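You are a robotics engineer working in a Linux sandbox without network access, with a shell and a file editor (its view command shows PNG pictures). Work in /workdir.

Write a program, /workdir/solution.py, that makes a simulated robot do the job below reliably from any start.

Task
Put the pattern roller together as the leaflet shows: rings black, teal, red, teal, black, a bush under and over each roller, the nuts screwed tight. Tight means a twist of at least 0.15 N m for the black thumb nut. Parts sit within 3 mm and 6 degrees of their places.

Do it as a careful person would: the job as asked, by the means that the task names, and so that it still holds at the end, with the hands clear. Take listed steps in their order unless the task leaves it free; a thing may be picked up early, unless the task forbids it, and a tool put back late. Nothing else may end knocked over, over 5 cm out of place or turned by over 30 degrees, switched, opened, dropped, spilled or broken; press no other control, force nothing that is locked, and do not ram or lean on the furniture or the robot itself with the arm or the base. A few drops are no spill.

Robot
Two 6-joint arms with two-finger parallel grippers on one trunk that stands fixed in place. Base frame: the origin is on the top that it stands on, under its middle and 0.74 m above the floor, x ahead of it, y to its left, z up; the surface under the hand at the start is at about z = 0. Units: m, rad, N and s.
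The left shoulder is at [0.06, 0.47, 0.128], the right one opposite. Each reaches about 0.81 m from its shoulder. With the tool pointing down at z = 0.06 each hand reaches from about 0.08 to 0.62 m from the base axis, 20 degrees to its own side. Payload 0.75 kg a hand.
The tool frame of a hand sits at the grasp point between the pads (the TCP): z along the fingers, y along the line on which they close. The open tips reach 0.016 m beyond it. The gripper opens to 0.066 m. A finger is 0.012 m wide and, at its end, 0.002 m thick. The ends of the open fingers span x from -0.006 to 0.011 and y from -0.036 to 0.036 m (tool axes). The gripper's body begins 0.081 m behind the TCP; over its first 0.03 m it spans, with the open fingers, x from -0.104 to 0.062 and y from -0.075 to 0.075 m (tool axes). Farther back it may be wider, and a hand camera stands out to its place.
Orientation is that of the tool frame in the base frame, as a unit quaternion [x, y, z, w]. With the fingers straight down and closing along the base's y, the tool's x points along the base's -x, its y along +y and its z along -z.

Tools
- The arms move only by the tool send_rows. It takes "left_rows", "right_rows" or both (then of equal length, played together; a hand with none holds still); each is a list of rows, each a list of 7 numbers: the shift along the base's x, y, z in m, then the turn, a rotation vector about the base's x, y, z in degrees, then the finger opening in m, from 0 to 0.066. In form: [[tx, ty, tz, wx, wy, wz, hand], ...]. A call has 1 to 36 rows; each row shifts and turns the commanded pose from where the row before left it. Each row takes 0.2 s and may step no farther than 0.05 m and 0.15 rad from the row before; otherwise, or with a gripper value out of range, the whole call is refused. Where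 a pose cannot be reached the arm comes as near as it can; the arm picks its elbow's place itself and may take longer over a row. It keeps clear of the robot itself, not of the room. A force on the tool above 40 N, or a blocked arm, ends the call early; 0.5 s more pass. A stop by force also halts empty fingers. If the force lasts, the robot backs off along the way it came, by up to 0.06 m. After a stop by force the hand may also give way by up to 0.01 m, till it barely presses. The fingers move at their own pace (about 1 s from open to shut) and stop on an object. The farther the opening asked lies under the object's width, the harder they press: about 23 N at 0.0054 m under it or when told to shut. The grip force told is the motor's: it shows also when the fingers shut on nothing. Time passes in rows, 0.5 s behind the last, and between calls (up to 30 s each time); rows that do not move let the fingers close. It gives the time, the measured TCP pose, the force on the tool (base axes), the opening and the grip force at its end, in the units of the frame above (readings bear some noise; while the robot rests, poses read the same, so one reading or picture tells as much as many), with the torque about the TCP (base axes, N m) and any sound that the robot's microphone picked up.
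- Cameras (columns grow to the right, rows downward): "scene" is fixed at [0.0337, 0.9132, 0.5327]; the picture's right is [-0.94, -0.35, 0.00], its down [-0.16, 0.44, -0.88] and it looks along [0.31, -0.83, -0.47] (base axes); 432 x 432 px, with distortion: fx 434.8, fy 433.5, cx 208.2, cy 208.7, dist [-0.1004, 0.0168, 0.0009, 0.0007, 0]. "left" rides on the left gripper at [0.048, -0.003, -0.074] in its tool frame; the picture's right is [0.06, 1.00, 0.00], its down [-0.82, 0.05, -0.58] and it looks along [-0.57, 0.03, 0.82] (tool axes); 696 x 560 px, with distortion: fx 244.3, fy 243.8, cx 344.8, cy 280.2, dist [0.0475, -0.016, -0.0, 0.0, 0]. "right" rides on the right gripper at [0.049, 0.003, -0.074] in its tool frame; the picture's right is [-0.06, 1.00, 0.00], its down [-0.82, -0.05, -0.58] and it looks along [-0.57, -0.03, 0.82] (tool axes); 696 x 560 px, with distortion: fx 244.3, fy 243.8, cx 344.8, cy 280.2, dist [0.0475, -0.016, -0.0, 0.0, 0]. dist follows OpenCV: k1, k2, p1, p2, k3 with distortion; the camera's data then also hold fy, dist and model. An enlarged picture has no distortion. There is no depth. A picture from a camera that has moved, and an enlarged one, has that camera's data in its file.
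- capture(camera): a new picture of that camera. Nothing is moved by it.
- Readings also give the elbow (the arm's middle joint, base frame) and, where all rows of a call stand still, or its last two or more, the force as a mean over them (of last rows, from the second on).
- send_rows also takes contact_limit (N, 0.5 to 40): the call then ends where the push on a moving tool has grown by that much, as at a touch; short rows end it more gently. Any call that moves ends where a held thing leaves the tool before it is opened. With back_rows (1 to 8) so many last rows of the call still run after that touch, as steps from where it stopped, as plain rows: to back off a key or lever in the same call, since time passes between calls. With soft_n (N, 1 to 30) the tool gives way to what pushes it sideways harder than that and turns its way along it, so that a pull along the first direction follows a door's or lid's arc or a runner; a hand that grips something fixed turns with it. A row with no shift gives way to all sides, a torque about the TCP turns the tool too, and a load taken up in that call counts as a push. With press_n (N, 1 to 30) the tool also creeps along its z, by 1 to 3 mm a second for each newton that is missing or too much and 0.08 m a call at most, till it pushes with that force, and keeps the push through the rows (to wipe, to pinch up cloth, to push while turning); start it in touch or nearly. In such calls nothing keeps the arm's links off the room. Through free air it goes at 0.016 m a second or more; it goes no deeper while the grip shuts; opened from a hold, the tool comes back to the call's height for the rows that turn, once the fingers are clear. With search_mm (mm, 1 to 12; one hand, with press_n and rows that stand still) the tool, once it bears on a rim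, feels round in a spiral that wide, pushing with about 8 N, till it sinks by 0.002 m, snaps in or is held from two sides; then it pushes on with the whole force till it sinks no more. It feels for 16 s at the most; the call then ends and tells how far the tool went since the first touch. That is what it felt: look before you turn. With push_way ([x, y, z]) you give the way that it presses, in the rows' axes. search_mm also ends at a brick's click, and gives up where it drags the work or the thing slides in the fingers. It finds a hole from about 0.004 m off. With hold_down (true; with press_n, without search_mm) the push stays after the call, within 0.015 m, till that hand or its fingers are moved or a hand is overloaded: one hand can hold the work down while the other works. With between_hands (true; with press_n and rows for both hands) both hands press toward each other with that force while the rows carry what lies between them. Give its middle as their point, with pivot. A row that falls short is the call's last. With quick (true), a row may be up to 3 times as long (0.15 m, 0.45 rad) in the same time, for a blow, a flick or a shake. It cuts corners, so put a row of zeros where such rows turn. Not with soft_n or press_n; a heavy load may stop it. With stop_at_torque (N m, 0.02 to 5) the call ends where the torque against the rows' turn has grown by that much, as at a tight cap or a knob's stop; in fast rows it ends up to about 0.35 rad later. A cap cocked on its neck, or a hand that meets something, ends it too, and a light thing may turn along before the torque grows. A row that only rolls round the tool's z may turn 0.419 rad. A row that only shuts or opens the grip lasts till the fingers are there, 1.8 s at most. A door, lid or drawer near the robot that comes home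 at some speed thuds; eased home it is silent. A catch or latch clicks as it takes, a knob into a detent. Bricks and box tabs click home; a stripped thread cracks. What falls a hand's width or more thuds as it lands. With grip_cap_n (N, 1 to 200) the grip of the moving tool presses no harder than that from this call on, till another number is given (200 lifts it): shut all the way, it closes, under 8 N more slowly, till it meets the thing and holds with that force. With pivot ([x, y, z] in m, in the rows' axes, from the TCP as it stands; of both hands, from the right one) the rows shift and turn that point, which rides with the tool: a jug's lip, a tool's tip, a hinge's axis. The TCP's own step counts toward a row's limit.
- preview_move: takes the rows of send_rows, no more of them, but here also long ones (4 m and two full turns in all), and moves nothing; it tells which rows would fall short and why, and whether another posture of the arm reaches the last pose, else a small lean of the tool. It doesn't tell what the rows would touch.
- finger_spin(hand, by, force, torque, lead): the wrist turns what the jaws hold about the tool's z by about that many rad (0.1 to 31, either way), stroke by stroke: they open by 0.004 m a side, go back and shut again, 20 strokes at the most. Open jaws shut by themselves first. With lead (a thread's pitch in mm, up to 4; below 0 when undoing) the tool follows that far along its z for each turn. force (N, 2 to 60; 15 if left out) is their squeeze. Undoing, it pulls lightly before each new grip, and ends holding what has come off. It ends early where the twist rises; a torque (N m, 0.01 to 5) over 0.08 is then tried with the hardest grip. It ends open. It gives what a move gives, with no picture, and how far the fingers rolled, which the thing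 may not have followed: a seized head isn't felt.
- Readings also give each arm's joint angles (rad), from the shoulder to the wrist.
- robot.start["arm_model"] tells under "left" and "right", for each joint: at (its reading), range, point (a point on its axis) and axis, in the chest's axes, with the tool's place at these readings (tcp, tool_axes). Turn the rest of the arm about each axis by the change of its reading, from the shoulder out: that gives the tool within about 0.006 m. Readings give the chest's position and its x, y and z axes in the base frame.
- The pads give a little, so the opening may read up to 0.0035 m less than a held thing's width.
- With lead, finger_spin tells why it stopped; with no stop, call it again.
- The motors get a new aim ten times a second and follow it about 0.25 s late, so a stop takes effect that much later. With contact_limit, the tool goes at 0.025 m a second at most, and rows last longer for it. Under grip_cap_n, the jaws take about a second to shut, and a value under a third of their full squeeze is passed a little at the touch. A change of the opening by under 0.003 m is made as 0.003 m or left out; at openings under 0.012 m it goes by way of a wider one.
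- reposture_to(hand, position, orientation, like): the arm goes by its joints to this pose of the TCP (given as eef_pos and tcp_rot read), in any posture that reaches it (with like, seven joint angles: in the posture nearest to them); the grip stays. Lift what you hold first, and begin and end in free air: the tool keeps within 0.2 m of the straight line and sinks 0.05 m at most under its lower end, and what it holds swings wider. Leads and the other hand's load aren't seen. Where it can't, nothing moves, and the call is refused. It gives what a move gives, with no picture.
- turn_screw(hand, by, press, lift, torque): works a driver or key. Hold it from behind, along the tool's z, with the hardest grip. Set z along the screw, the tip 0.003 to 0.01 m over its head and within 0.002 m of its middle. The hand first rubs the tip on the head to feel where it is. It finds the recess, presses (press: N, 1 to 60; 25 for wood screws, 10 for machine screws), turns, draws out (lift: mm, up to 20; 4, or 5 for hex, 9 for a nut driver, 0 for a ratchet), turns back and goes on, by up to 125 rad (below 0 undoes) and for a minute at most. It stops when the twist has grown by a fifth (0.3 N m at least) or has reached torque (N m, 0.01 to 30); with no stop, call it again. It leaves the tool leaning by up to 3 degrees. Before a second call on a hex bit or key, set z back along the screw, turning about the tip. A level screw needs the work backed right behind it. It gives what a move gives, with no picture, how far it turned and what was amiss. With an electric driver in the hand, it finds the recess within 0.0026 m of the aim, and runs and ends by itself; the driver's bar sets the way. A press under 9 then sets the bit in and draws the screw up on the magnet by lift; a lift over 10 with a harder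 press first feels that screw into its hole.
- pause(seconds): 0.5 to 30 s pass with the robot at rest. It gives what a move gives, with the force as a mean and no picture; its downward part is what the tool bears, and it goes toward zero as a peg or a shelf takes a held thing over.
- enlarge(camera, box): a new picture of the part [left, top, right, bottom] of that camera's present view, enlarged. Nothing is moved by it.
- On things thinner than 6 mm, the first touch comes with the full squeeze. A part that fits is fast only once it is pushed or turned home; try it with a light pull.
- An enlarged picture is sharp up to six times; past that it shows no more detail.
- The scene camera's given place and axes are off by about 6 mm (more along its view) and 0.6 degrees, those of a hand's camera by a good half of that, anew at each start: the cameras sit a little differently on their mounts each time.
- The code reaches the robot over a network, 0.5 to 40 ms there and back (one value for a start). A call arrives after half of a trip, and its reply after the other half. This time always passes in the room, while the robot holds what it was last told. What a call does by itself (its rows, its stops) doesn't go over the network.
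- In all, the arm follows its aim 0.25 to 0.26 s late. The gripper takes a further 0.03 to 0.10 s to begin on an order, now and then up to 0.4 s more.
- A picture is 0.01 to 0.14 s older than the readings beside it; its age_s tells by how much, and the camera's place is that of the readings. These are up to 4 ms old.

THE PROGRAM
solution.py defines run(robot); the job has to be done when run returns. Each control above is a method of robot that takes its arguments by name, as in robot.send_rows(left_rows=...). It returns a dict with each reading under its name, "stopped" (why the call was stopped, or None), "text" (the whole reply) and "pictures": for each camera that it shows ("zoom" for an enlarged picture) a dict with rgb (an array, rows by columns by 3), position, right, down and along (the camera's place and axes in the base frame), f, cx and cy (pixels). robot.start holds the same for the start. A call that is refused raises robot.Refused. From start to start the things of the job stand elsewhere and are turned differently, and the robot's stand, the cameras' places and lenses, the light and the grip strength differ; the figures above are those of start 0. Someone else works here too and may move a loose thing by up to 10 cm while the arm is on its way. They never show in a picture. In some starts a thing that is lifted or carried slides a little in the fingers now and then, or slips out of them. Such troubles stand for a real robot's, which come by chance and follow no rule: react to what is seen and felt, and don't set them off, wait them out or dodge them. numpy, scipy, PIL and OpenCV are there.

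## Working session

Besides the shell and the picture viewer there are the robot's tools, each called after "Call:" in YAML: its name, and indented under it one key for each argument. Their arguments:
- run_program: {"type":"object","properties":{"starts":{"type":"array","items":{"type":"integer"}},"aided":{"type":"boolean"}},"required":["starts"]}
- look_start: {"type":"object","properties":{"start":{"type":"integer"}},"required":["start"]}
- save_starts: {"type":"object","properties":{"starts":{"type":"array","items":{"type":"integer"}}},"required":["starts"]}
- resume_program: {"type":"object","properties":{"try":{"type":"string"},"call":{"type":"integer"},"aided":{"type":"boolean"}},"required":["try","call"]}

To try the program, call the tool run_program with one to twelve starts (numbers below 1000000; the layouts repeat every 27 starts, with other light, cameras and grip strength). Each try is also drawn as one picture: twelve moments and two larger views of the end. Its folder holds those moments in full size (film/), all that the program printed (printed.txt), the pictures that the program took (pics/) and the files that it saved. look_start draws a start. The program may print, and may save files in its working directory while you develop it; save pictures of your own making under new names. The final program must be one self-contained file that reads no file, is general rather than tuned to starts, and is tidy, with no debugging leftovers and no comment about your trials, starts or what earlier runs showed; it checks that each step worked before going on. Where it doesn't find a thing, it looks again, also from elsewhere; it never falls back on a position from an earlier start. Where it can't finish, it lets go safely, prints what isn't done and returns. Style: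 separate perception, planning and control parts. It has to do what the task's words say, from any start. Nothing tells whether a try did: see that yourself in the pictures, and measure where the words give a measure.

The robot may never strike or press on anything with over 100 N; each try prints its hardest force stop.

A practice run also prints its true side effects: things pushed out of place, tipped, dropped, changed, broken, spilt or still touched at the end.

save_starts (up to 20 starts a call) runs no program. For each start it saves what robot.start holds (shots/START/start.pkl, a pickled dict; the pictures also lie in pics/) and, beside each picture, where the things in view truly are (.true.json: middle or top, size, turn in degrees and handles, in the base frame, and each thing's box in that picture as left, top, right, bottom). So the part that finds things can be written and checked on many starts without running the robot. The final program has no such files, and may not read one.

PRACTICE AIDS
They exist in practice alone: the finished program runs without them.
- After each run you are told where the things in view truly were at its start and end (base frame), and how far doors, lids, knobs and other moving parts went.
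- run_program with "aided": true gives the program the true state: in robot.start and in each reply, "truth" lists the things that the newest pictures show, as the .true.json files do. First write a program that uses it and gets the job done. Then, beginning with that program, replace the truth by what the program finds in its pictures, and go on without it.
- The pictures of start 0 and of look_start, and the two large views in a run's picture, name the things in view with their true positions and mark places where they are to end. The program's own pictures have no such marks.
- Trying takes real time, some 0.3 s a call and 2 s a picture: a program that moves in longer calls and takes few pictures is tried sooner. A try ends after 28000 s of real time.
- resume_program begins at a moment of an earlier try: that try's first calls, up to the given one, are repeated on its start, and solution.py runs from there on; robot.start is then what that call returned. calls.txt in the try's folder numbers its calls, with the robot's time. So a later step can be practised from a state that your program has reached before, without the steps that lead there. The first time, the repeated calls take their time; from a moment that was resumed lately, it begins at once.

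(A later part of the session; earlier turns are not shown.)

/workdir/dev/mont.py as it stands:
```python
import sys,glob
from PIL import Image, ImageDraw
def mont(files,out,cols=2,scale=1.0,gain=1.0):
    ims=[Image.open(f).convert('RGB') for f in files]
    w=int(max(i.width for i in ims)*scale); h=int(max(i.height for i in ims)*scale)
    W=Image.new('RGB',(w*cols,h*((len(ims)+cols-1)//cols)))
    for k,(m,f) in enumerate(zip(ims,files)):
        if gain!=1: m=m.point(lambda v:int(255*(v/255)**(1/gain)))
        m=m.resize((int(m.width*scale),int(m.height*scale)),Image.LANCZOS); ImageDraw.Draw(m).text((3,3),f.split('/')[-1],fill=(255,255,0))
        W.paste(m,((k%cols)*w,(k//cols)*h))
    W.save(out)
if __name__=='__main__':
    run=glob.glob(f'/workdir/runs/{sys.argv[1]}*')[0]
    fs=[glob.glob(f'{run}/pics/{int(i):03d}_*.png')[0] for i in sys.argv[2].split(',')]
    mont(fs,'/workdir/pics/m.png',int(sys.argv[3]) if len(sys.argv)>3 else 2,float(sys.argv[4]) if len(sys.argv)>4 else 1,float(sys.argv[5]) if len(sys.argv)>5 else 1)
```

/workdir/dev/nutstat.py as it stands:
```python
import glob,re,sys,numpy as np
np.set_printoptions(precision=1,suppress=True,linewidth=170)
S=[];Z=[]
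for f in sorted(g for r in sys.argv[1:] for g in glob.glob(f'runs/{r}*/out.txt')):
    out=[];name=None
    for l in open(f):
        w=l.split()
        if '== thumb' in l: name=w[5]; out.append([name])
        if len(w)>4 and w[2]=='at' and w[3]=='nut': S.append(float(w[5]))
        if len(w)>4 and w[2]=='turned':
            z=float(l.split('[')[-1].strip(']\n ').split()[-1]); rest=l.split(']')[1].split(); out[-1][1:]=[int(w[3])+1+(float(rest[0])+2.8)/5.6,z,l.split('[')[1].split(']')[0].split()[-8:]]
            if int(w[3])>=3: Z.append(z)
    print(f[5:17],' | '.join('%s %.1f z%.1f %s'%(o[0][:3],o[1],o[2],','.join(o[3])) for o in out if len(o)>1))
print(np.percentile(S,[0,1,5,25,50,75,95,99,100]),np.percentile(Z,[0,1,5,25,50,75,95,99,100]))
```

```bash
cd /workdir && cat src/35_parts.py src/30_sight.py
```

```text
# ======================================================================================
# Perception: where the parts are
# ======================================================================================

# The board's hue, and those of the parts beside it
WOOD_HUE = (0.12, -0.19)
HUES = {DARK: (-0.07, 0.14), WHITE: (-0.06, 0.1), TEAL: (-0.84, 0.07), RED: (0.72, 0), YELLOW: (0.09, -0.49), BLUE: (-0.41, 0.56)}
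PAD = np.array([3, 0, 11]) * MM


class Part:
    """A part as last seen. Its merit tells how well the pictures bore it out; tried lists the tool poses of failed grips."""

    def __init__(self, shape, T, merit=1.0):
        self.shape, self.T, self.merit, self.failures, self.tried = shape, T, merit, 0, []
        self.felt_on = False

    @property
    def place(self):
        return self.T[:3, 3]

    @property
    def solids(self):
        return [Placed(solid, self.T) for solid in self.shape.hull]

    @property
    def points(self):
        return apply(self.T, self.shape.corners[::5])


def tilt_of(shape, T):
    """How far a part is from standing the right way up."""
    tilt = angle(T[:3, 2], EZ)
    return min(tilt, math.pi - tilt) if shape.reversible else tilt


def ground(X):
    """The height of the board or the table under these points."""
    return np.where((np.abs(X[..., :2] - BOARD.centre[:2]) < BOARD.half[:2]).all(-1), BOARD_TOP, 0.0)


def resting(shape, place, R):
    """The pose of a part that rests at this place in this attitude."""
    corners = shape.corners @ R.T
    return pose((*place[:2], (ground(corners + place) - corners[:, 2]).max()), R)


def leaning(bearing, tilt):
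    return about_z(bearing) @ about_y(tilt * DEG)


def attitudes(shape, place, count):
    """The ways in which a part may rest at a place, with so many bearings for those that have one."""
    bearings = np.linspace(0, 2 * math.pi, count, endpoint=False)
    if shape is HANDLE:
        poses = (turn(17 * DEG * EX), about_y(math.pi / 2))
        return ([about_z(k * 20 * DEG) @ R for k in range(18) for R in poses]
                + [about_z(k * math.pi / 2) for k in range(4) if HANDLE_PEG.distance(place * (1, 1, 0.5)) < 0.02])
    if shape is PLATE:
        return [about_z(k * 15 * DEG) for k in range(12)]
    found = [np.eye(3)]
    beyond = np.abs(place[:2] - BOARD.centre[:2]) - BOARD.half[:2]
    if abs(beyond.max()) < shape.width / 2:
        outward = np.sign(place[:2] - BOARD.centre[:2]) * (beyond == beyond.max())
        found.append(leaning(math.atan2(outward[1], outward[0]), 25 if shape.width > 0.04 else 50))
    found += [leaning(bearing / 2, 90) for bearing in bearings[::2]] if shape.reversible else [
        leaning(bearing, tilt) for bearing in bearings for tilt in (90, 142)]
    return found


def blobs(view, cue, size, fewest=40):
    """Pixels at the middle of patches that have about this width and height and stand out in a colour."""
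    level = view.log @ np.float32(cue)
    least, most = 0.45 * min(size[0] * size[1], size[0] ** 2), 1.5 * size[0] * math.hypot(*size)
    found = []
    for threshold in np.arange(*np.percentile(level[view.free > 0], (2, 99.99)), 0.07):
        _, _, stats, middles = cv2.connectedComponentsWithStats((level > threshold).astype(np.uint8) & view.free, connectivity=4)
        middles, stats = middles[1:][stats[1:, 4] > fewest], stats[1:][stats[1:, 4] > fewest]
        if len(stats):
            X = view.on_level(middles, BOARD_TOP + min(size[1] / 2, 0.04))
            depth = (X - view.eye) @ view.T[:3, 2]
            scale = depth / view.focal[0] * np.sqrt(depth / np.linalg.norm(X - view.eye, axis=1))
            area, length = stats[:, 4] * scale ** 2, stats[:, 2:4].max(1) * scale
            fits = (least < area) & (area < most) & (length < 1.7 * math.hypot(*size)) & (WORK_AREA.distance(X) < 0)
            for uv, pixels in zip(middles[fits], stats[fits, 4]):
                same = next((group for group in found if norm(group[-1] - uv) < 0.25 * math.sqrt(pixels)), None)
                found.append([uv]) if same is None else same.append(uv)
    return [np.median(group, axis=0) for group in found if len(group) > 1]


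def candidates(view, shape):
    """Pixels that may show a part's middle. Of a bush on a burnt-out board, only the bore shows."""
    found = blobs(view, shape.cue, (shape.width, 0.146 if shape is PLATE else shape.height))
    board = board_colour(view)
    if shape.pale and board is not None and board.max() > BURNT:
        bores = blobs(view, DARK, (2 * shape.bore, 1.5 * shape.bore), 10)
        found += [view.project(view.on_level(uv, BOARD_TOP + shape.height) - shape.height / 2 * EZ) for uv in bores]
    return found


def board_colour(view):
    spots = [(x, y, 1) for x in np.linspace(-0.9, 0.9, 11) for y in np.linspace(-0.95, 0.95, 27)]
    uv = view.project(BOARD.centre + BOARD.half * spots)
    uv = uv[view.shows(uv)]
    return np.median(view.sample(uv[None])[0], axis=0) if len(uv) > 4 else None


def hue(colour):
    """Log red and log blue over log green."""
    return colour[[0, 2]] - colour[1]


def has_hue(view, uv, shape):
    """Whether the patch round a pixel could have a part's hue."""
    board = board_colour(view)
    if board is None:
        return True
    reference, doubt = (WOOD_HUE, 0.22) if board.max() > BURNT else (hue(board), 0.12)
    radius = 0.33 * shape.width / view.pixel_size(view.on_level(uv, BOARD_TOP))
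    seen = hue(np.median(view.sample(uv + revolved([(radius, 0)], 12)[None, :, :2])[0], axis=0)) - reference
    return norm(seen - HUES[shape.cue]) < min(norm(seen - other) for other in HUES.values()) + doubt


def reaches_within(view, place, doubt):
    """Search widths in pixels for a part that may be this far off."""
    blur = doubt / view.pixel_size(place)
    return [r for r in (40, 24, 13, 7) if r < 1.4 * blur] + [4, 3]


def fit_rims(views, shape, T, prior, reaches, screens=(), pivot=None):
    """Like fit_shape. Close up, one rim may be taken for another, so the part is also tried nearer and farther."""
    first = fit_shape(views, shape, T, prior, reaches, screens, pivot=pivot)
    if views[0].pixel_size(T[:3, 3]) > 0.5 * MM or first.score < 0.2:
        return first
    hub = first.T[:3, 3] if pivot is None else apply(first.T @ inverse(T), pivot)
    sight = np.r_[hub - views[0].eye, 0, 0, 0]
    easiest = np.linalg.solve(first.information + prior, sight)
    easiest *= (sight @ sight) / (sight @ easiest)
    starts = [T] + [nudged(first.T, share * easiest, hub) for share in (-0.045, -0.022, 0.022, 0.045)]
    fits = [first] + [fit_shape(views, shape, start, prior, [5, 3], screens, T, pivot) for start in starts]
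    return max(fits, key=lambda fit: fit.score - 8 * norm(fit.T[:3, 3] - T[:3, 3]))


def fit_part(views, shape, T, doubt, screens, rise=None, tip=0.15):
    """Refines the pose of a part that may be off by doubt sideways, by rise in height and by tip in attitude."""
    prior = spread((doubt, doubt, rise or doubt), (tip, tip, 0.15))
    return fit_rims(views, shape, T, prior, reaches_within(views[0], T[:3, 3], doubt), screens)


def worth(fit):
    return fit.score * min(1.0, fit.count / 16)


def merit_of(fit):
    """Like worth, but low where the support is all on one side, as it is at a straight edge."""
    return (0.65 * fit.score + 0.45 * fit.weakest) * min(1.0, fit.count / 16)


def is_at_rest(shape, T, slack=5 * MM):
    """Whether a part in this pose would be borne by the table or the board, and clear of the leaflet."""
    corners = apply(T, shape.corners)
    room = min(floor.distance(corners).min() for floor in FLOORS)
    borne = corners[:, 2].min() < slack + 2 * MM or BOARD.distance(corners.mean(0) * (1, 1, 0)) < 3 * MM
    return borne and -slack < room < (18 * MM if shape is PLATE else slack + 2 * MM) and LEAFLET.distance(corners).min() > -2 * slack


def above_ground(shape, T, eye):
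    """A pose moved up its sight line as far as the part seemed sunk into the board or the table."""
    sunk = max(0.0, -min(floor.distance(apply(T, shape.corners)).min() for floor in FLOORS))
    return shifted(T, sunk * (eye - T[:3, 3]) / (eye - T[:3, 3])[2])


def placings(view, shape, uv, count):
    """The poses in which a resting part would have its middle at a pixel."""
    for R in attitudes(shape, view.on_level(uv, BOARD_TOP + shape.height / 2), count):
        for level in (BOARD_TOP, 0.0, PLATE_STORE[2] - PLATE.height / 2)[:2 + (shape is PLATE)]:
            T = pose(view.on_level(uv, level - (shape.corners @ R.T)[:, 2].min()), R)
            if is_at_rest(shape, T, 8 * MM) and (level <= BOARD_TOP or norm(T[:3, 3] - PLATE_STORE) < 0.04):
                yield T


def fit_any_attitude(view, shape, uv, screens, count, doubt):
    """The best fits of a resting part whose middle shows at a pixel."""
    prior = spread((doubt, doubt, 2 * MM), 0.15)
    rough = [(T, fit_shape([view], shape, T, prior, reaches_within(view, T[:3, 3], doubt)[:2], screens)) for T in placings(view, shape, uv, count)]
    rough.sort(key=lambda pair: -worth(pair[1]))
    fits = [fit_shape([view], shape, fit.T, prior, [5, 3], screens, T) for T, fit in rough[:8]]
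    return sorted((fit for fit in fits if is_at_rest(shape, fit.T)), key=lambda fit: -worth(fit))


def likeliest_poses(views, shape, guesses, screens):
    """Fits of a resting part to the last view, from these guesses and from any attitude, scored by all the views."""
    *earlier, view = views
    fits = [fit_part([view], shape, T, 2 * MM if earlier else 4 * MM, screens) for T in guesses]
    if shape not in (HANDLE, PLATE):
        fits += fit_any_attitude(view, shape, view.project(fits[0].T[:3, 3]), screens, 12, 6 * MM)[:4]
    scored = []
    for fit in fits:
        if is_at_rest(shape, fit.T):
            scores = [fit.score] + [fit_part([other], shape, fit.T, 2 * MM, screens, tip=0.04).score for other in earlier]
            scored.append(fit._replace(score=float(np.mean(scores))))
    return sorted(scored, key=lambda fit: -worth(fit))


def fit_held(view, shape, held):
    """Refines the pose of a held part in the tool frame."""
    local = copy.copy(view)
    local.T, local.trust_cues = view.hand.model.mount, shape is not BUSH
    if shape in RINGS:
        shape = Squeezed(shape, held[1, :3], np.clip((1 - view.opening / shape.width) / 2, 0, 0.05))
    prior = spread((2 * MM, 0.7 * MM, 2 * MM), (0.06, 0.12, 0.06))
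    return fit_rims([local], shape, held, prior, reaches_within(local, held[:3, 3], 4 * MM), pivot=PAD)


class Scene:
    """The map of the parts: the loose ones, and those that are on the cage."""

    TRUSTED, BEYOND_DOUBT = 0.44, 0.5

    def __init__(self):
        self.loose, self.mounted = [], []

    def solids(self, without=None):
        return FIXTURES + POSTS + [solid for part in self.loose + self.mounted if part is not without for solid in part.solids]

    def screens(self, view=None, without=None, bench=True):
        """What may hide a thing from a camera."""
        parts = [part for part in self.loose + self.mounted if part is not without and part.merit > 0]
        fixed = [LEAFLET, *((JIG, *POSTS) if bench else ())]
        return [*fixed, *(solid for part in parts for solid in part.solids), *(view.screens if view else ())]

    def trusted(self, shape):
        return sorted((part for part in self.loose if part.shape is shape and part.merit >= self.TRUSTED), key=lambda part: -part.merit)

    def lacking(self, shape, held=()):
        return KIT[shape] - len(self.trusted(shape)) - sum(part.shape is shape for part in [*self.mounted, *held])

    def review(self, view):
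        """Stops trusting the parts that a view should show well and doesn't."""
        for part in self.loose:
            if part.merit > 0 and norm(part.place - view.eye) < 0.3 and view.shows(view.project(part.points), 10).mean() > 0.9:
                screens = self.screens(view, part)
                if hidden(view.eye, part.points, screens).mean() < 0.1:
                    if fit_part([view], part.shape, part.T, 5 * MM, screens).score < 0.3:
                        part.merit = 0.0

    def discover(self, shape, views, others=(), held=()):
        """Adds the parts of a shape that are lacking, or may have been moved, where they show in these views and the others."""
        found = []
        for view in views:
            screens = self.screens(view)
            for uv in candidates(view, shape):
                place = view.on_level(uv, BOARD_TOP + min(shape.height / 2, 0.02))
                known = any(part.merit > 0.7 and norm(view.project(part.place) - uv) * view.pixel_size(place) < shape.width / 2 for part in found)
                if not known and norm(place - view.eye) < 0.5 and not hidden(view.eye, place[None], screens)[0] and has_hue(view, uv, shape):
                    fits = fit_any_attitude(view, shape, uv, screens, 4, 9 * MM if shape in (FOAM, HANDLE, PLATE) else 4 * MM)
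                    readings = [self.confirm(Part(shape, fit.T), view, [*views, *others]) for fit in fits[:4] if merit_of(fit) > 0.36]
                    found += sorted(readings, key=lambda part: part.merit)[-1:]
        for part in sorted(found, key=lambda part: -part.merit):
            moved = part.merit >= self.BEYOND_DOUBT and any(norm(part.place - other.place) < 0.125 for other in self.trusted(shape))
            if (moved or (part.merit >= self.TRUSTED and self.lacking(shape, held) > 0)) and not any(
                    solid.distance(part.place) < 0.2 * shape.width for solid in self.screens(views[0]) + FIXTURES * (shape in (NUT, BUSH))):
                self.loose.append(part)

    def confirm(self, part, source, views):
        """Fits a part to the view that it was found in and the nearest others that should show it, and sets its merit."""
        views = [view for view in views if view is not source and norm(part.place - view.eye) < 0.5
                 and view.shows(view.project(part.points)).mean() > 0.8 and hidden(view.eye, part.points, self.screens(view)).mean() < 0.3]
        views = [source] + sorted(views, key=lambda view: view.pixel_size(part.place))[:3]
        fit = fit_part(views, part.shape, part.T, 5 * MM, self.screens(), 3 * MM, 0.1)
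        part.T, part.merit = fit.T, merit_of(fit) * is_at_rest(part.shape, fit.T, 8 * MM) * (1.0 if len(views) > 1 else 0.8)
        return part

    def tidy(self, held=()):
        """Forgets the lost parts of the kinds that are all found again."""
        self.loose = [part for part in self.loose if part.merit > 0 or self.lacking(part.shape, held) > 0]


# ======================================================================================
# Perception: where the cameras are
# ======================================================================================

def patches(view, mask, level, least):
    """The connected patches of a mask with so many pixels at least, each as their places on a level."""
    count, labels, stats, _ = cv2.connectedComponentsWithStats(mask.astype(np.uint8) & view.free)
    for label in range(1, count):
        x, y, width, height, area = stats[label]
        if area >= least:
            uv = np.argwhere(labels[y:y + height, x:x + width] == label)[:, ::-1] + (x, y)
            yield view.on_level(uv[::1 + len(uv) // 600], level)


def extent(X):
    """Middle, long direction, length and width of points on a level."""
    (x, y), (a, b), turned = cv2.minAreaRect((X[:, :2] / MM).astype(np.float32))
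    bearing = turned * DEG + (0 if a > b else math.pi / 2)
    return np.array([x * MM, y * MM, X[0, 2]]), bearing, max(a, b) * MM, min(a, b) * MM


def plate_guesses(view, level):
    """Poses of the blue patches that could be side plates."""
    for threshold in (0.33, 0.16):
        blue = cv2.morphologyEx((view.log @ np.float32(BLUE) > threshold).astype(np.uint8), cv2.MORPH_CLOSE, np.ones((7, 7)))
        for X in patches(view, blue, level, 100):
            middle, bearing, length, width = extent(X)
            if 0.09 < length < 0.2 and 0.025 < width < 0.07:
                yield pose(middle, about_z(wrap(2 * (bearing - math.pi / 2)) / 2))


def reaches_for(view, covariance, place):
    """Search widths in pixels, from what this doubt about a pose calls for down to a few."""
    blur = math.sqrt(np.trace(covariance[:3, :3])) / view.pixel_size(place)
    blur += math.sqrt(np.trace(covariance[3:, 3:])) * view.focal[0]
    return [r for r in (40, 24, 13, 7) if r < 2.2 * blur] + [4, 3]


def fit_bench(view, T, covariance, screens=()):
    prior, reaches = np.linalg.inv(covariance), reaches_for(view, covariance, T[:3, 3])
    coarse = fit_shape([view], Bench(cage=False), T, prior, [r for r in reaches if r > 7], screens, pivot=view.eye)
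    return fit_shape([view], Bench(), coarse.T, prior, [r for r in reaches if r <= 7], screens, T, view.eye)


def find_bench(view):
    """The bench's pose in a view whose own pose is only roughly known, or None."""
    fits = [fit_bench(view, shifted(guess, -CAGE_FLOOR * EZ) @ pose(R=about_z(flip)), np.linalg.inv(spread(0.015, 0.05)))
            for guess in plate_guesses(view, CAGE_FLOOR) for flip in (0, math.pi)]
    best = max(fits, key=lambda fit: fit.score * min(fit.count, 150), default=None)
    return best if best and best.score > 0.5 and best.count > 80 else None


def register(view, screens=()):
    """Corrects a hand view's pose by the bench that it shows, and teaches that to the arm's model."""
    model = view.hand.model
    view.T = model.camera(view.q)
    fit = fit_bench(view, pose(), 2 * model.doubt(view.q), screens)
    if (fit.score < 0.5 or fit.count < 30) and len(model.samples) < 4:
        fit = find_bench(view) or fit
    if fit.score < 0.5 or fit.count < 30:
        return False
    view.T = inverse(fit.T) @ view.T
    model.learn(view.q, view.T, 2 * fit.information)
    return True


def fit_cage(view, screens):
    """The cage's pose as a close view has it. A stud shows several rims, so the fit is begun from all round as well."""
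    prior = np.linalg.inv(2 * view.hand.model.doubt(view.q))
    reaches = [r for r in (24, 13, 7) if r * view.pixel_size(TIP * EZ) < 4 * MM] + [4, 3]
    fits = [fit_shape([view], Cage(), pose(), prior, reaches, screens, pivot=view.eye)]
    fits += [fit_shape([view], Cage(), pose(start), prior, [4, 3, 3], screens, pose(), view.eye)
             for start in [(0, 0, 0), *revolved([(1.5 * MM, 0)], 8), *revolved([(2.8 * MM, 0)], 8)]]
    return max(fits, key=lambda fit: fit.score - 25 * norm(apply(fit.T, TIP * EZ) - TIP * EZ))


def find_mount(views, told_mount):
    """The camera's pose in the tool frame, from where the fingers show in its pictures."""
    mounts = []
    for view in views:
        local = copy.copy(view)
        local.T, local.free = told_mount, np.ones_like(view.free)
        fit = fit_shape([local], Fingers(view.opening), pose(), spread(6 * MM, 0.004), [30, 15, 6, 3], pivot=local.eye)
        if fit.score > 0.6:
            mounts.append(gap(told_mount, inverse(fit.T) @ told_mount))
    return nudged(told_mount, np.median(mounts, axis=0)) if mounts else told_mount
```

```bash
cd /workdir && grep -n -A45 "== side plate" runs/033_start169/out.txt | cut -c1-170; python dev/nutstat.py 033
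```

```text
223: 662 p112 == side plate middle rod
224- 662 p112 step 11 call 391 cpu 101
225- 668 p114 examine side plate [(0.86, 1)] [125.6  -0.5  29.8]
226- 668 p114 plan right 0.20 [-0.5  0.  -0.9] 0.053 0.022
227- 676 p115 before 0.82 331 [-0.7  0.7  0.5] [ 0.  -0.6 -0.2]
228- 681 p115 at part [ 0.9  1.5 -1. ]
229- 682 p115 grip 39.10 32.80
230- 684 p116 held 0.81 305 [-1.1 -0.   0.6] [ 0.2  0.2 -0.3]
231- 686 p118 held 0.82 304 [-0.1  0.1 -0.2] [-0.5 -0.2  0.3]
232- 686 p118 cage 0.67 40 [-1.1 -0.5  1.4] [-0.   0.1 -0. ]
233- 698 p118 settled 4.15 [ 0.3 -0.3 -0.2]
234- 699 p118 down [ 3.   1.1 14.4] [11.3, 6.5, 12.8]
235- 704 p118 down [ 1.8  2.4 14.6] [12.5, 8.4, 14.3]
236- 709 p118 down [-26.4  13.3   2.9] [-0.3, 1.3, 3.0]
237- 710 p118 seat [-27.1  10.7   1. ] [5.4, 10.9, 2.7] 0.000
238- 712 p118 left [-27.5   9.7  -0.7]
239- 712 p119 seated 0.040 207 [-1.1  0.  -0.2] [-0.2  0.  -0.5]
240- 721 p121 seated 0.11 254 [-0.5 -1.3  0.6] [-0.2 -0.3  0.6]
241- 727 p123 seated 0.11 289 [-0.2 -0.3 -2.1] [-1.1 -0.4  0.2]
242- 738 p125 seated 0.080 300 [0.1 0.8 0.8] [0.3 0.5 0.6]
243-The side plate was felt to go on, but can't be made out there.
244- 738 p125 == thumb nut middle rod
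245- 738 p125 step 12 call 435 cpu 103
246- 746 p127 examine thumb nut [(0.78, 0), (0.77, 1), (0.64, 71), (0.62, 73), (0.55, 74)] [ -42.8 -194.3   27.6]
247- 749 p129 examine thumb nut [(0.79, 0), (0.79, 0), (0.79, 0), (0.57, 77), (0.51, 72)] [ -43.2 -193.3   25.9]
248- 749 p129 restage right (0, 0.0) True [-120.  -40.   24.] 0.060 [-0.2  0.  -1. ]
249- 754 p130 before 0.82 109 [-0.1 -0.7  0.6] [-0.3  1.1 -0.1]
250- 758 p130 at part [-0.7  0.1  1. ]
251- 759 p130 grip 22.70 32.60
252- 761 p131 held 0.81 67 [-0.8 -0.   1.5] [ 0.   0.1 -0. ]
253- 764 p133 held 0.72 67 [ 0.   0.1 -0.1] [ 0.8 -1.1 -0.2]
254- 771 p133 left [ 0.2  1.1 -0.7]
255- 784 p135 examine thumb nut [(0.75, 0), (0.74, 0), (0.59, 72), (0.58, 73), (0.52, 130)] [-117.2  -38.2   27.1]
256- 788 p137 examine thumb nut [(0.74, 1), (0.74, 0), (0.74, 0), (0.55, 65), (0.47, 76)] [-117.4  -39.1   25.2]
257- 788 p137 plan left 0.020 [ 0.  0. -1.] 0.037 0.022
258- 793 p138 before 0.66 111 [ 0.1 -0.6  1.1] [ 0.2 -0.1  0.5]
259- 797 p138 at part [ 0.5  0.  -0.8]
260- 798 p138 grip 22.70 33.00
261- 800 p139 held 0.62 66 [0.2 0.  1.7] [ 0.4 -0.1  0. ]
262- 803 p141 held 0.42 104 [ 0.3  0.1 -0.5] [-1.3  0.6 -0.1]
263- 803 p141 cage 0.62 41 [-0.2  0.9  0.7] [0.1 0.  0. ]
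264- 808 p141 settled 0.45 [-0.3  0.3  0. ]
265- 810 p141 on stud [-0.7 -1.4  8.4] -2.62
266- 815 p141 started [-1.9 -1.3 11.5]
267- 815 p142 held 0.55 117 [0.7 0.  1. ] [1.6 0.8 0.3]
268- 815 p142 offset 0.080 183 [-2.4 -0.3  4.1] [0.3 0.4 3.4]
033_start139 mid 7.2 z8.1 3,11,15,24,25,24 | end 6.9 z7.4 9,10,11,18,18,19,28,32 | squ 1.1 z7.5 26,22,25
033_start158 mid 6.8 z7.3 1,4,12,13,18,22,26,25 | end 7.0 z6.9 19,11,13,15,11,18,23,29
033_start161 mid 6.8 z6.1 1,2,5,7,19,24,28,32 | end 6.9 z6.3 4,4,0,9,16,17,28,29 | squ 1.1 z7.9 30,36,38
033_start162 mid 6.8 z7.0 10,10,18,19,19,22,26,28 | end 6.9 z7.6 2,3,0,0,7,24,29,38 | squ 1.1 z8.5 22,30,0,0
033_start163 mid 6.8 z6.5 3,1,3,3,4,21,27,26 | end 6.9 z7.6 18,19,21,20,14,20,24,33 | squ 1.0 z6.4 39,39
033_start164 mid 6.8 z8.1 2,13,12,16,16,21,27,29 | end 6.1 z7.5 28,35,46 | squ 1.1 z6.8 31,27,27
033_start165 mid 6.9 z7.8 13,0,16,23,25,8,22,26 | end 7.0 z6.9 19,21,28,24,20,8,19,32 | squ 1.1 z9.3 26,31,31
033_start166 mid 6.5 z7.4 0,6,3,2,7,30,26,32 | end 6.1 z6.9 33,42 | squ 1.1 z7.5 26,22,18,44
033_start167 mid 6.9 z8.3 6,21,24,26,18,13,21,25 | end 6.9 z5.3 -1,1,19,20,21,14,29,33 | squ 1.1 z6.7 31,28,1,12,23
033_start168 mid 6.8 z7.9 0,4,4,13,19,24,24,26 | end 1.1 z6.4 15,15,27,31 | squ 1.1 z7.9 35,36,18
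033_start169 mid 6.8 z9.4 6,8,4,7,16,26,21,29 | end 6.8 z7.6 3,0,8,13,17,21,24,42 | squ 1.1 z8.3 13,26,41
033_start170 mid 6.9 z6.8 21,21,25,21,24,10,23,24 | end 7.0 z6.0 2,26,21,25,20,15,10,25 | squ 1.1 z6.9 31,37,39
[-3.9 -2.1 -1.4 -0.3  0.3  0.7  1.5  1.9  2.6] [ 3.8  5.1  5.4  6.7  7.2  7.8  8.8 10.4 12.1]
```

```bash
cd /workdir && cat dev/calls.py; python dev/calls.py 033_start169 684 712 right | cut -c1-220; cat dev/nutstat.py
```

```text
import sys; sys.path.insert(0,'/workdir/dev')
from lab import *
def calls(run,t0,t1,side):
    run=glob.glob(f'/workdir/runs/{run}*')[0]
    L=pickle.load(open(f'{run}/log.pkl','rb')); ch=pickle.load(open(f'{run}/state_end.pkl','rb'))['hands'][side]['model'].chain; q0=None
    for e in L:
        r=e[2]
        if e[0]=='send_rows' and t0<r['time_s']<t1 and side+'_rows' in e[1]:
            T=pose(r[side+'_eef_pos'],Rotation.from_quat(r[side+'_tcp_rot']).as_matrix()); q=ch.solve(T)
            if q0 is None: q0=q; T0=T
            rows=np.array(e[1][side+'_rows']); print('%.1f'%r['time_s'],len(rows),'sum',rows[:,:3].sum(0)*1e3,'pos',(T[:3,3]-T0[:3,3])*1e3,'dq',(q-q0)*1e3,'F',r[side+'_wrist_force'],r['stopped'] or '',[k for k in r if 'reach' in k] or '')
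if __name__=='__main__': calls(sys.argv[1],float(sys.argv[2]),float(sys.argv[3]),sys.argv[4])
686.5 10 sum [-89.3  34.1 115.5] pos [0. 0. 0.] dq [0. 0. 0. 0. 0. 0.] F [4.3, 6.5, 4.6]  
688.5 6 sum [-38.2 -39.5   9.3] pos [-25.7 -41.9   0.2] dq [   3.7 -283.2  500.2    4.5 -239.3  -43.9] F [13.2, 19.4, -0.1]  
690.0 5 sum [-9.3  2.   1.2] pos [-27.9 -43.1   0.9] dq [   6.7 -285.5  498.8    0.1 -227.1  -40.9] F [15.2, 18.9, 1.2]  
691.6 5 sum [-4.3  1.9  0.4] pos [-29.3 -43.5   1.6] dq [   8.5 -290.2  504.1   -0.2 -228.3  -40.7] F [15.3, 18.3, 0.4]  
693.1 5 sum [-3.4  2.2 -0. ] pos [-30.3 -43.3   2.9] dq [   8.9 -292.1  503.8    4.  -226.6  -30.8] F [15.5, 16.5, 3.4]  
694.6 5 sum [-2.8  2.1 -0.8] pos [-30.7 -42.6   3.5] dq [   9.9 -291.2  500.7    4.4 -225.5  -36.8] F [14.8, 14.6, 3.7]  
696.1 5 sum [-2.6  1.7 -1.2] pos [-30.8 -41.9   3.4] dq [   9.9 -289.4  498.4    7.  -225.6  -38.9] F [14.3, 13.2, 1.9]  
697.7 5 sum [-2.5  1.2 -1.1] pos [-31.1 -41.    2.9] dq [  11.1 -289.2  501.     8.  -231.8  -46.3] F [13.8, 12.7, 2.6]  
699.2 5 sum [ -1.3   1.1 -27.9] pos [-32.3 -38.9   0.5] dq [  11.1 -302.6  540.5   27.4 -283.5  -68.2] F [11.3, 6.5, 12.8]  
702.7 15 sum [ 1.8  2.4 16.5] pos [-32.9 -38.5   1. ] dq [  14.9 -289.8  511.3   13.9 -250.1  -42.9] F [2.5, -6.7, 0.5]  
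704.0 4 sum [ -2.   -2.3 -16.5] pos [-33.6 -37.6   0.7] dq [  14.8 -300.9  537.2   25.2 -282.7  -63.6] F [12.5, 8.4, 14.3]  
707.6 15 sum [ 0.  -1.1 21.5] pos [-59.7 -31.3  -5.3] dq [  58.1 -289.6  524.4   22.3 -232.5  -53.7] F [4.9, 6.2, 0.3]  
708.9 4 sum [ -0.1   1.  -20. ] pos [-61.9 -26.8 -11.5] dq [  63.4 -292.6  558.2   36.1 -287.   -73.3] F [-0.3, 1.3, 3.0]  
710.2 4 sum [-18.7   8.3   7.5] pos [-81.3 -20.  -15.8] dq [ 106.6 -294.2  570.8    9.6 -295.2  -16.3] F [5.4, 10.9, 2.7]  
711.2 1 sum [0. 0. 0.] pos [-82.3 -20.7 -16.2] dq [ 107.3 -295.7  573.6   10.5 -292.8  -15.8] F [-0.9, -2.0, -1.5]  
import glob,re,sys,numpy as np
np.set_printoptions(precision=1,suppress=True,linewidth=170)
S=[];Z=[]
for f in sorted(g for r in sys.argv[1:] for g in glob.glob(f'runs/{r}*/out.txt')):
    out=[];name=None
    for l in open(f):
        w=l.split()
        if '== thumb' in l: name=w[5]; out.append([name])
        if len(w)>4 and w[2]=='at' and w[3]=='nut': S.append(float(w[5]))
        if len(w)>4 and w[2]=='turned':
            z=float(l.split('[')[-1].strip(']\n ').split()[-1]); rest=l.split(']')[1].split(); out[-1][1:]=[int(w[3])+1+(float(rest[0])+2.8)/5.6,z,l.split('[')[1].split(']')[0].split()[-8:]]
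            if int(w[3])>=3: Z.append(z)
    print(f[5:17],' | '.join('%s %.1f z%.1f %s'%(o[0][:3],o[1],o[2],','.join(o[3])) for o in out if len(o)>1))
print(np.percentile(S,[0,1,5,25,50,75,95,99,100]),np.percentile(Z,[0,1,5,25,50,75,95,99,100]))
```

```bash
cd /workdir && grep -h "settled" runs/033_*/out.txt | awk '{print $4}' | sort -g | awk '{a[NR]=$1} END{print NR; for(i=1;i<=NR;i++) if(i>NR-25) printf "%s ",a[i]; print ""; print a[int(NR/2)]}'; grep -H "settled" runs/03[0-3]_*/out.txt | awk '$5>1.2' | cut -c1-150
```

```text
191
0.65 0.65 0.66 0.67 0.69 0.69 0.70 0.70 0.71 0.74 0.76 0.76 0.78 0.79 0.79 0.81 0.81 0.83 1.10 1.17 1.51 2.03 2.05 2.35 4.15 
0.43
runs/031_start136/out.txt:1244 p199 settled 0.33 [ 0.2 -0.   0.1]
runs/031_start141/out.txt:1107 p163 settled 0.27 [ 0.1 -0.1  0.1]
runs/031_start143/out.txt: 239 p37 settled 3.41 [0.1 0.  0.2]
runs/031_start143/out.txt:1158 p163 settled 1.39 [0.1 0.2 0.1]
runs/031_start145/out.txt:1066 p164 settled 0.28 [ 0.1 -0.   0.1]
runs/031_start149/out.txt: 188 p30 settled 1.89 [-0.1 -0.5  0.1]
runs/031_start149/out.txt: 488 p79 settled 1.58 [ 0.3  0.3 -0.1]
runs/031_start149/out.txt:1142 p154 settled 0.32 [ 0.4 -0.  -0.2]
runs/031_start152/out.txt:1052 p149 settled 0.39 [-0.1  0.1 -0.3]
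runs/031_start153/out.txt:1130 p158 settled 0.47 [0.1 0.2 0. ]
runs/031_start157/out.txt:1068 p157 settled 0.26 [ 0.1 -0.   0.2]
runs/031_start160/out.txt: 291 p46 settled 1.83 [ 0.  -0.  -0.2]
runs/031_start160/out.txt:1133 p156 settled 0.65 [ 0.  -0.   0.1]
runs/033_start139/out.txt:1136 p192 settled 0.034 [-0.2 -0.1 -0.1]
runs/033_start139/out.txt:1153 p195 settled 0.31 [-0.  -0.1 -0.1]
runs/033_start139/out.txt:1198 p206 settled 0.45 [-0.1  0.1  0.2]
runs/033_start139/out.txt:1215 p209 settled 0.30 [-0.2  0.  -0.1]
runs/033_start139/out.txt:1410 p229 settled 0.46 [ 0.1 -0.1 -0.1]
runs/033_start161/out.txt:1097 p150 settled 0.63 [ 0.2 -0.1 -0. ]
runs/033_start162/out.txt:1077 p161 settled 0.36 [ 0.1 -0.  -0.1]
runs/033_start162/out.txt:1250 p181 settled 0.35 [ 0.2 -0.2 -0.1]
runs/033_start163/out.txt: 441 p72 settled 2.05 [0.1 0.2 0.2]
runs/033_start163/out.txt: 490 p79 settled 1.51 [0.  0.1 0.1]
runs/033_start163/out.txt: 535 p81 settled 2.03 [0.  0.2 0.2]
runs/033_start163/out.txt:1002 p144 settled 2.35 [-0.  -0.1 -0.2]
runs/033_start163/out.txt:1173 p157 settled 0.095 [ 0.  -0.3 -0.2]
runs/033_start164/out.txt:1078 p158 settled 0.45 [0.5 0.1 0. ]
runs/033_start165/out.txt:1073 p167 settled 0.56 [0.1 0.  0.1]
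runs/033_start165/out.txt:1263 p187 settled 0.44 [-0.4  0.2  0. ]
runs/033_start166/out.txt:1128 p164 settled 0.19 [-0.1 -0.2  0. ]
runs/033_start167/out.txt:1093 p157 settled 0.40 [ 0.2 -0.  -0. ]
runs/033_start168/out.txt:1172 p172 settled 0.37 [ 0.  -0.   0.2]
runs/033_start169/out.txt: 698 p118 settled 4.15 [ 0.3 -0.3 -0.2]
runs/033_start169/out.txt:1165 p189 settled 0.15 [ 0.2 -0.2 -0.2]
runs/033_start169/out.txt:1359 p209 settled 0.64 [-0.   0.1  0.1]
runs/033_start170/out.txt:1003 p152 settled 0.40 [-0.3 -0.2 -0. ]
runs/033_start170/out.txt:1160 p162 settled 0.28 [0.2 0.1 0. ]
```

```bash
cd /workdir && sed -n 392,420p runs/033_start169/calls.txt | cut -c1-160; ls runs/033_start169/film; grep -n -B12 -A6 "settled [12]\." runs/033_start163/out.txt | cut -c1-150 | head -120
```

```text
392 663.0 s send_rows
393 667.7 s send_rows
394 667.7 s capture
395 668.0 s enlarge
396 669.0 s send_rows
397 676.4 s send_rows
398 676.4 s enlarge
399 678.0 s send_rows
400 679.5 s send_rows
401 680.8 s send_rows
402 682.5 s send_rows
403 683.8 s send_rows
404 683.8 s enlarge
405 686.5 s send_rows
406 686.5 s capture
407 686.6 s enlarge
408 688.5 s send_rows
409 690.0 s send_rows
410 691.6 s send_rows
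411 693.1 s send_rows
412 694.6 s send_rows
413 696.1 s send_rows
414 697.7 s send_rows
415 699.2 s send_rows
416 702.7 s send_rows
417 704.0 s send_rows
418 707.6 s send_rows
419 708.9 s send_rows
420 710.2 s send_rows
00_0s.png
01_42s.png
02_85s.png
03_185s.png
04_264s.png
05_375s.png
06_516s.png
07_721s.png
08_936s.png
09_1162s.png
10_1361s.png
11_1519s.png
124- 391 p61 step 6 call 222 cpu 67
125- 397 p63 examine black ring [(0.51, 5), (0.51, 5), (0.51, 5), (0.51, 6), (0.07, 86)] [-124.7  396.    21.5]
126- 402 p65 examine black ring [(0.3, 10), (0.3, 10), (0.29, 10), (0.27, 10), (0.13, 15)] [-126.   396.3   21.7]
127-black ring, end rod: the black ring isn't where it was
128- 416 p68 examine black ring [(0.7, 1), (0.69, 1), (0.06, 77), (0.06, 88), (0.05, 79)] [-71.4 346.7  22. ]
129- 416 p68 plan left 0.060 [ 0.  0. -1.] 0.066 0.022
130- 418 p69 before 0.73 557 [-0.  -0.  -0.3] [ 0.4  0.2 -1.1]
131- 422 p69 at part [ 1.1  0.4 -2.6]
132- 424 p69 grip 51.90 28.60
133- 425 p70 held 0.77 458 [-1.4  0.2  1.3] [-0.2 -0.2 -0.2]
134- 429 p72 held 0.79 507 [-0.   0.   0.1] [ 0.1  0.1 -0.1]
135- 429 p72 cage 0.47 49 [-0.8  1.4  0.6] [ 0.1 -0.   0. ]
136: 441 p72 settled 2.05 [0.1 0.2 0.2]
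137- 442 p72 down [ 0.3 -1.4  0.9] [0.9, -0.6, 3.4]
138- 444 p72 down [-0.  -0.9 14.2] [0.7, -1.7, 18.2]
139- 449 p72 down [ 1.2  1.  -1.8] [-3.8, 4.5, -0.4]
140- 450 p72 seat [0.2 0.2 0.8] [0.1, -0.8, 3.9] 0.000
141- 453 p72 left [ 2.8 -1.1  2.1]
142- 453 p73 seated 0.72 476 [-0.3  0.9  1.8] [-1.1  0.1 -0.7]
143- 453 p73 == foam roller middle rod
144- 453 p73 step 7 call 261 cpu 71
145- 455 p75 examine foam roller [(0.82, 0), (0.82, 0), (0.04, 87), (0.03, 86), (0.03, 84)] [  11.7 -130.4   63.6]
146- 455 p75 plan right 0.28 [-0.5  0.  -0.9] 0.062 0.037
147- 467 p76 before 0.77 502 [-0.8 -1.2  0.2] [ 0.2 -0.  -0. ]
148- 472 p76 at part [-0.6  0.6  0.4]
149- 473 p76 grip 47.30 28.60
150- 474 p77 held 0.76 405 [ 0.4 -0.  -0.1] [ 0.5  0.3 -0.2]
151- 479 p79 held 0.74 353 [ 0.1  0.1 -0.6] [-0.2 -0.4  0.1]
152- 479 p79 cage 0.69 89 [-0.4  0.1  1.6] [0.  0.  0.1]
153: 490 p79 settled 1.51 [0.  0.1 0.1]
154- 492 p79 down [-1.9  0.1 11.1] [7.0, 11.9, 10.2]
155- 497 p79 down [ 0.9  0.8 11.3] [7.9, 13.1, 9.2]
156- 501 p79 down [ 0.8 -0.6 11.2] [9.0, 12.6, 9.6]
157- 506 p79 down [ 1.3  1.4 11.3] [9.4, 14.0, 8.8]
158- 511 p79 down [ 0.9 -0.2 11.3] [7.6, 12.8, 11.0]
159- 515 p79 down [-0.8  0.9 11.4] [8.2, 15.0, 9.3]
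160- 520 p79 down [-2.   0.4 11.2] [7.4, 13.9, 9.9]
161-foam roller, middle rod: the foam roller didn't go on
162- 523 p81 held 0.74 347 [-1.4 -0.2  0.8] [ 0.3 -3.3 -0.2]
163- 523 p81 cage 0.72 79 [-0.3 -0.1  1.5] [ 0.  -0.   0.1]
164: 535 p81 settled 2.03 [0.  0.2 0.2]
165- 536 p81 down [-1.9 -0.5  0.5] [11.2, 18.2, 5.8]
166- 538 p81 down [-2.6 -1.7 15. ] [5.3, 8.1, 8.3]
167- 543 p81 down [-0.4 -1.3  3.2] [10.2, 17.2, 6.2]
168- 544 p81 seat [-0.8 -1.1  3.5] [10.8, 17.6, 4.1] 70.16
169- 546 p81 seat [-1.  -1.2  1.5] [8.8, 15.0, 4.3] 48.66
170- 547 p81 seat [-1.  -1.2  7.6] [2.8, 2.8, 5.2] 25.20
--
290- 943 p134 held 0.76 81 [0.5 0.1 0.5] [ 0.4 -0.4  0. ]
291- 948 p136 held 0.78 80 [-0.4  0.   1. ] [ 0.7  0.1 -0.1]
292- 955 p136 left [-0.2 -1.8 -0.4]
293- 969 p138 examine thumb nut [(0.74, 0), (0.73, 0), (0.6, 72), (0.6, 72), (0.55, 72)] [-120.1  -37.8   27. ]
294- 973 p140 examine thumb nut [(0.76, 0), (0.76, 1), (0.76, 1), (0.56, 85), (0.56, 67)] [-119.9  -38.1   25. ]
295- 973 p140 plan left 0.020 [ 0.  0. -1.] 0.037 0.022
296- 978 p141 before 0.74 110 [-0.4 -0.6  0.9] [-0.5  0.3 -1. ]
297- 985 p141 at part [-1.3  1.1  0.7]
298- 986 p141 grip 22.40 28.30
299- 988 p142 held 0.74 68 [-1.7  0.1  1.5] [-0.5 -0.7 -0.1]
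300- 991 p144 held 0.61 102 [ 0.3  0.2 -0.7] [ 0.3 -0.1 -0.2]
301- 991 p144 cage 0.70 31 [-0.2  1.2  0.6] [0.1 0.  0. ]
302:1002 p144 settled 2.35 [-0.  -0.1 -0.2]
303-1003 p144 on stud [ 0.4 -0.5  6. ] -2.51
304-1008 p144 started [0.7 0.1 6.5]
305-1008 p145 held 0.58 115 [ 0.3 -0.2 -1.4] [1.8 0.7 0.5]
306-1008 p145 offset 0.72 121 [0.8 0.7 7.3] [-1.5 -0.9  0.2]
307-1017 p145 at nut 1.18 -0.11 [ 0.2  0.8 -0.1]
308-1022 p145 turned 0 0.099 [-2  2] 2.80 22.40 [-0.8  1.4  8.8]
```

```bash
cd /workdir && python dev/calls.py 033_start163 428 443 left | cut -c1-200; python dev/calls.py 033_start163 478 492 right | cut -c1-200;  python dev/calls.py 033_start163 990 1004 left | cut -c1-200; python dev/calls.py 031_start143 226 241 left | cut -c1-200;python dev/calls.py 031_start143 226 241 right | cut -c1-200; cat dev/mv.py
```

```text
429.2 18 sum [  63.8 -266.9  161.2] pos [0. 0. 0.] dq [0. 0. 0. 0. 0. 0.] F [-6.3, 9.5, -4.4]  
431.5 5 sum [ -1.7 -26.9 -23.2] pos [  1.1 -26.6 -18.1] dq [-29.7  86.5 -69.6  -6.2 -11.4 -30. ] F [1.3, 1.0, 3.9]  
433.0 5 sum [-1.  -0.4 -1. ] pos [ -3.5 -27.9 -19.9] dq [-42.7  82.9 -58.    1.5 -15.9 -43.1] F [-0.1, 1.6, 2.8]  
434.5 5 sum [2.2 0.5 0.5] pos [ -0.6 -26.7 -19.7] dq [-33.6  83.1 -59.   -4.2 -18.3 -28.4] F [1.9, -1.7, 3.3]  
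436.0 5 sum [ 0.4 -0.2  0.4] pos [  0.5 -27.7 -17.9] dq [-30.6  85.1 -68.1  -9.6 -16.2 -25.4] F [1.5, -0.5, 2.8]  
437.5 5 sum [-0.2  0.4 -0.7] pos [  1.1 -25.5 -19.2] dq [-27.6  81.1 -57.6  -7.9 -20.3 -28. ] F [0.7, 0.5, 3.6]  
439.1 5 sum [-0.6 -0.9  0.1] pos [  1.4 -28.1 -19.4] dq [-32.8  90.8 -71.9  -1.9 -14.8 -33.2] F [0.8, 0.4, 3.5]  
440.6 5 sum [-0.8  0.6  0.2] pos [ -0.4 -25.1 -19.7] dq [-30.3  79.8 -54.   -6.5 -18.3 -32.2] F [-1.5, 3.1, 0.8]  
442.3 6 sum [  0.3  -1.2 -15.6] pos [  0.4 -28.5 -34.2] dq [-33.5  88.  -18.2  -5.5 -68.2 -34.5] F [0.9, -0.6, 3.4]  
479.2 21 sum [  6.1 141.8 139.4] pos [0. 0. 0.] dq [0. 0. 0. 0. 0. 0.] F [-11.1, -18.9, -10.6]  
481.2 5 sum [-29.7 -15.    0.8] pos [-12.8 -18.1  -8.3] dq [  13.5 -140.   263.5  -30.2 -121.8    6.6] F [10.7, 13.8, 2.8]  
482.7 5 sum [-15.7   3.7   4.6] pos [-14.8 -21.5  -7.9] dq [  12.3 -157.5  290.3  -26.5 -129.4   14.1] F [17.8, 16.0, 5.6]  
484.2 5 sum [-8.2  4.3  2.6] pos [-50.5  -5.3   0.3] dq [  65.  -159.5  271.1   18.4 -108.1   21.4] F [10.4, 18.4, 7.6]  
485.7 5 sum [13.2 -5.1 -2.3] pos [-38.5 -10.   -3.7] dq [  48.1 -164.8  293.6    3.6 -132.1   16. ] F [8.1, 10.9, 2.8]  
487.2 5 sum [ 6.  -2.4  0.1] pos [-34.2 -12.7  -2.5] dq [  41.5 -165.1  289.    -3.6 -126.8   15. ] F [7.1, 11.3, 3.2]  
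488.8 5 sum [ 3.4 -0.8 -0.6] pos [-31.  -15.5  -1.6] dq [  34.2 -163.7  281.6   -4.  -114.9   15.3] F [1.6, 1.3, -2.4]  
490.3 5 sum [ 1.5  0.8 -1.1] pos [-29.4 -13.2  -6.5] dq [  34.9 -158.1  290.1   -6.4 -132.    11.9] F [8.8, 14.4, 4.5]  
991.0 14 sum [117.6 119.9 139. ] pos [0. 0. 0.] dq [0. 0. 0. 0. 0. 0.] F [7.0, -9.6, 2.8]  
992.8 5 sum [ -3.1 -23.5 -13.7] pos [ -3.3 -21.9  -6.7] dq [-28.9  58.3 -65.5 -11.1   5.4 -20.2] F [1.5, -2.0, 3.1]  
994.3 5 sum [2.2 1.8 2.6] pos [ -2.4 -20.3  -3.5] dq [-27.7  57.6 -75.1  -5.6  18.7 -16.2] F [-1.2, 0.8, 1.9]  
995.8 5 sum [ 0.8  0.1 -0.3] pos [ -0.9 -18.6  -2. ] dq [-24.1  52.8 -72.7  -3.1  17.5 -12.6] F [1.7, 0.1, 4.3]  
997.3 5 sum [-0.1 -0.9 -1.2] pos [ -3.  -19.5  -4.3] dq [-27.9  52.2 -64.2  -5.2  11.2 -16.5] F [0.9, 0.5, 3.5]  
998.8 5 sum [ 1.1 -0.4  0.2] pos [ -1.5 -18.2  -3.1] dq [-25.6  50.5 -65.5  -0.9  12.9 -22.6] F [1.0, -0.7, 4.0]  
1000.4 5 sum [ 0.2 -1.1 -0.6] pos [  0.1 -20.5  -4.6] dq [-23.8  60.7 -76.1  -4.9  12.7 -18. ] F [1.3, 0.4, 3.0]  
1001.9 5 sum [-0.7  0.3  0.3] pos [  0.8 -21.4  -3.5] dq [-24.5  65.4 -87.   -3.   19.2 -13. ] F [1.3, 0.2, 3.1]  
1003.4 5 sum [ -1.1   0.7 -11.4] pos [ -0.7 -20.6 -11.1] dq [-24.7  57.6 -49.7  -6.6 -13.  -16. ] F [3.7, -4.2, 13.5]  
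227.9 14 sum [103.3 116.1 138.6] pos [0. 0. 0.] dq [0. 0. 0. 0. 0. 0.] F [4.9, -11.4, 0.9]  
229.6 5 sum [-12.2  -4.7 -11.6] pos [-11.3  -1.5   1.6] dq [-29.3 -11.9  15.   13.5  13.8 -40.6] F [1.5, -0.3, 4.5]  
231.1 5 sum [ 2.6  0.8 -1.4] pos [-8.8  1.  -0.8] dq [-23.9 -14.9  30.   22.5   0.5 -41.7] F [0.9, 0.2, 3.9]  
232.7 5 sum [ 0.1 -1.   0.6] pos [-8.1  0.1  0.7] dq [-19.8  -9.2  12.4   8.6  12.7 -30. ] F [0.4, 0.6, 4.2]  
234.2 5 sum [-0.3 -0.5 -0.3] pos [-7.1 -1.6 -1.3] dq [-22.   -3.1  13.9  19.    5.2 -35.9] F [1.6, -2.0, 3.8]  
235.7 5 sum [-0.9  0.6  0.9] pos [-7.2 -1.2  0.3] dq [-20.7  -7.2  13.5  15.2   5.2 -34.1] F [0.9, -0.6, 3.6]  
237.2 5 sum [-0.9  0.3 -0.1] pos [-7.7 -1.9 -0.1] dq [-21.7  -5.3  11.4  13.2   6.4 -34.1] F [1.0, 0.2, 3.7]  
238.8 5 sum [-0.6  0.8  0.1] pos [-11.9  -1.7   0.1] dq [-32.1  -9.   16.7  17.5  15.1 -45.6] F [1.0, -0.8, 4.5]  
240.5 6 sum [  2.1   1.1 -15.8] pos [-10.4  -0.7 -15.1] dq [-29.8  -4.   64.8  37.7 -37.  -78.9] F [-0.4, -0.3, 4.3]  
"mv.py RUN idx,idx cols scale gain : montage of the program's pictures with the best fits drawn"
import sys; sys.path.insert(0,'/workdir/dev')
from lab import *
from mont import mont
def loadpic(path):
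    P=json.load(open(path[:-4]+'.json')); P['rgb']=np.array(Image.open(path).convert('RGB')); return P
def files_of(run): return [f for f in sorted(glob.glob(run+'/pics/*.png'),key=lambda f:int(os.path.basename(f).split('_')[0])) if not os.path.basename(f).startswith('000_')]
def getview(run,n,V):
    v=View(loadpic(files_of(run)[-len(V):][n-1])); d=V[n]; v.T=d['T']; v.q=d['q']; v.opening=d['opening']; Fingers(v.opening).mask(v,v.T@inverse(d['mount'])); v.info=d; return v
if __name__=='__main__':
    run=sorted(glob.glob(f'/workdir/runs/{sys.argv[1]}*'))[0]; V,F=pickle.load(open(run+'/views.pkl','rb')); fs=[]; os.makedirs('/tmp/o',exist_ok=True)
    for n in map(int,sys.argv[2].split(',')):
        v=getview(run,abs(n),V); img=(255*(v.rgb/255)**.7).astype(np.uint8)
        for key,(sc,c,T,T0) in [x for x in F.get(n,{}).items() if x[0][0] in SHAPES]:
            img=draw(v,SHAPES[key[0]],v.T@T,img); u=np.clip(v.project(apply(v.T@T,[0,0,0])),20,(640,540)).astype(int); cv2.putText(img,'%s %.2f'%(key[0][:3],sc),tuple(map(int,u)),0,.55,(0,255,255),2)
        fs.append(f'/tmp/o/p{n}.png'); Image.fromarray(img).save(fs[-1])
    mont(fs,'/workdir/pics/m.png',int(sys.argv[3]) if len(sys.argv)>3 else 3,float(sys.argv[4]) if len(sys.argv)>4 else .7,float(sys.argv[5]) if len(sys.argv)>5 else 1)
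```

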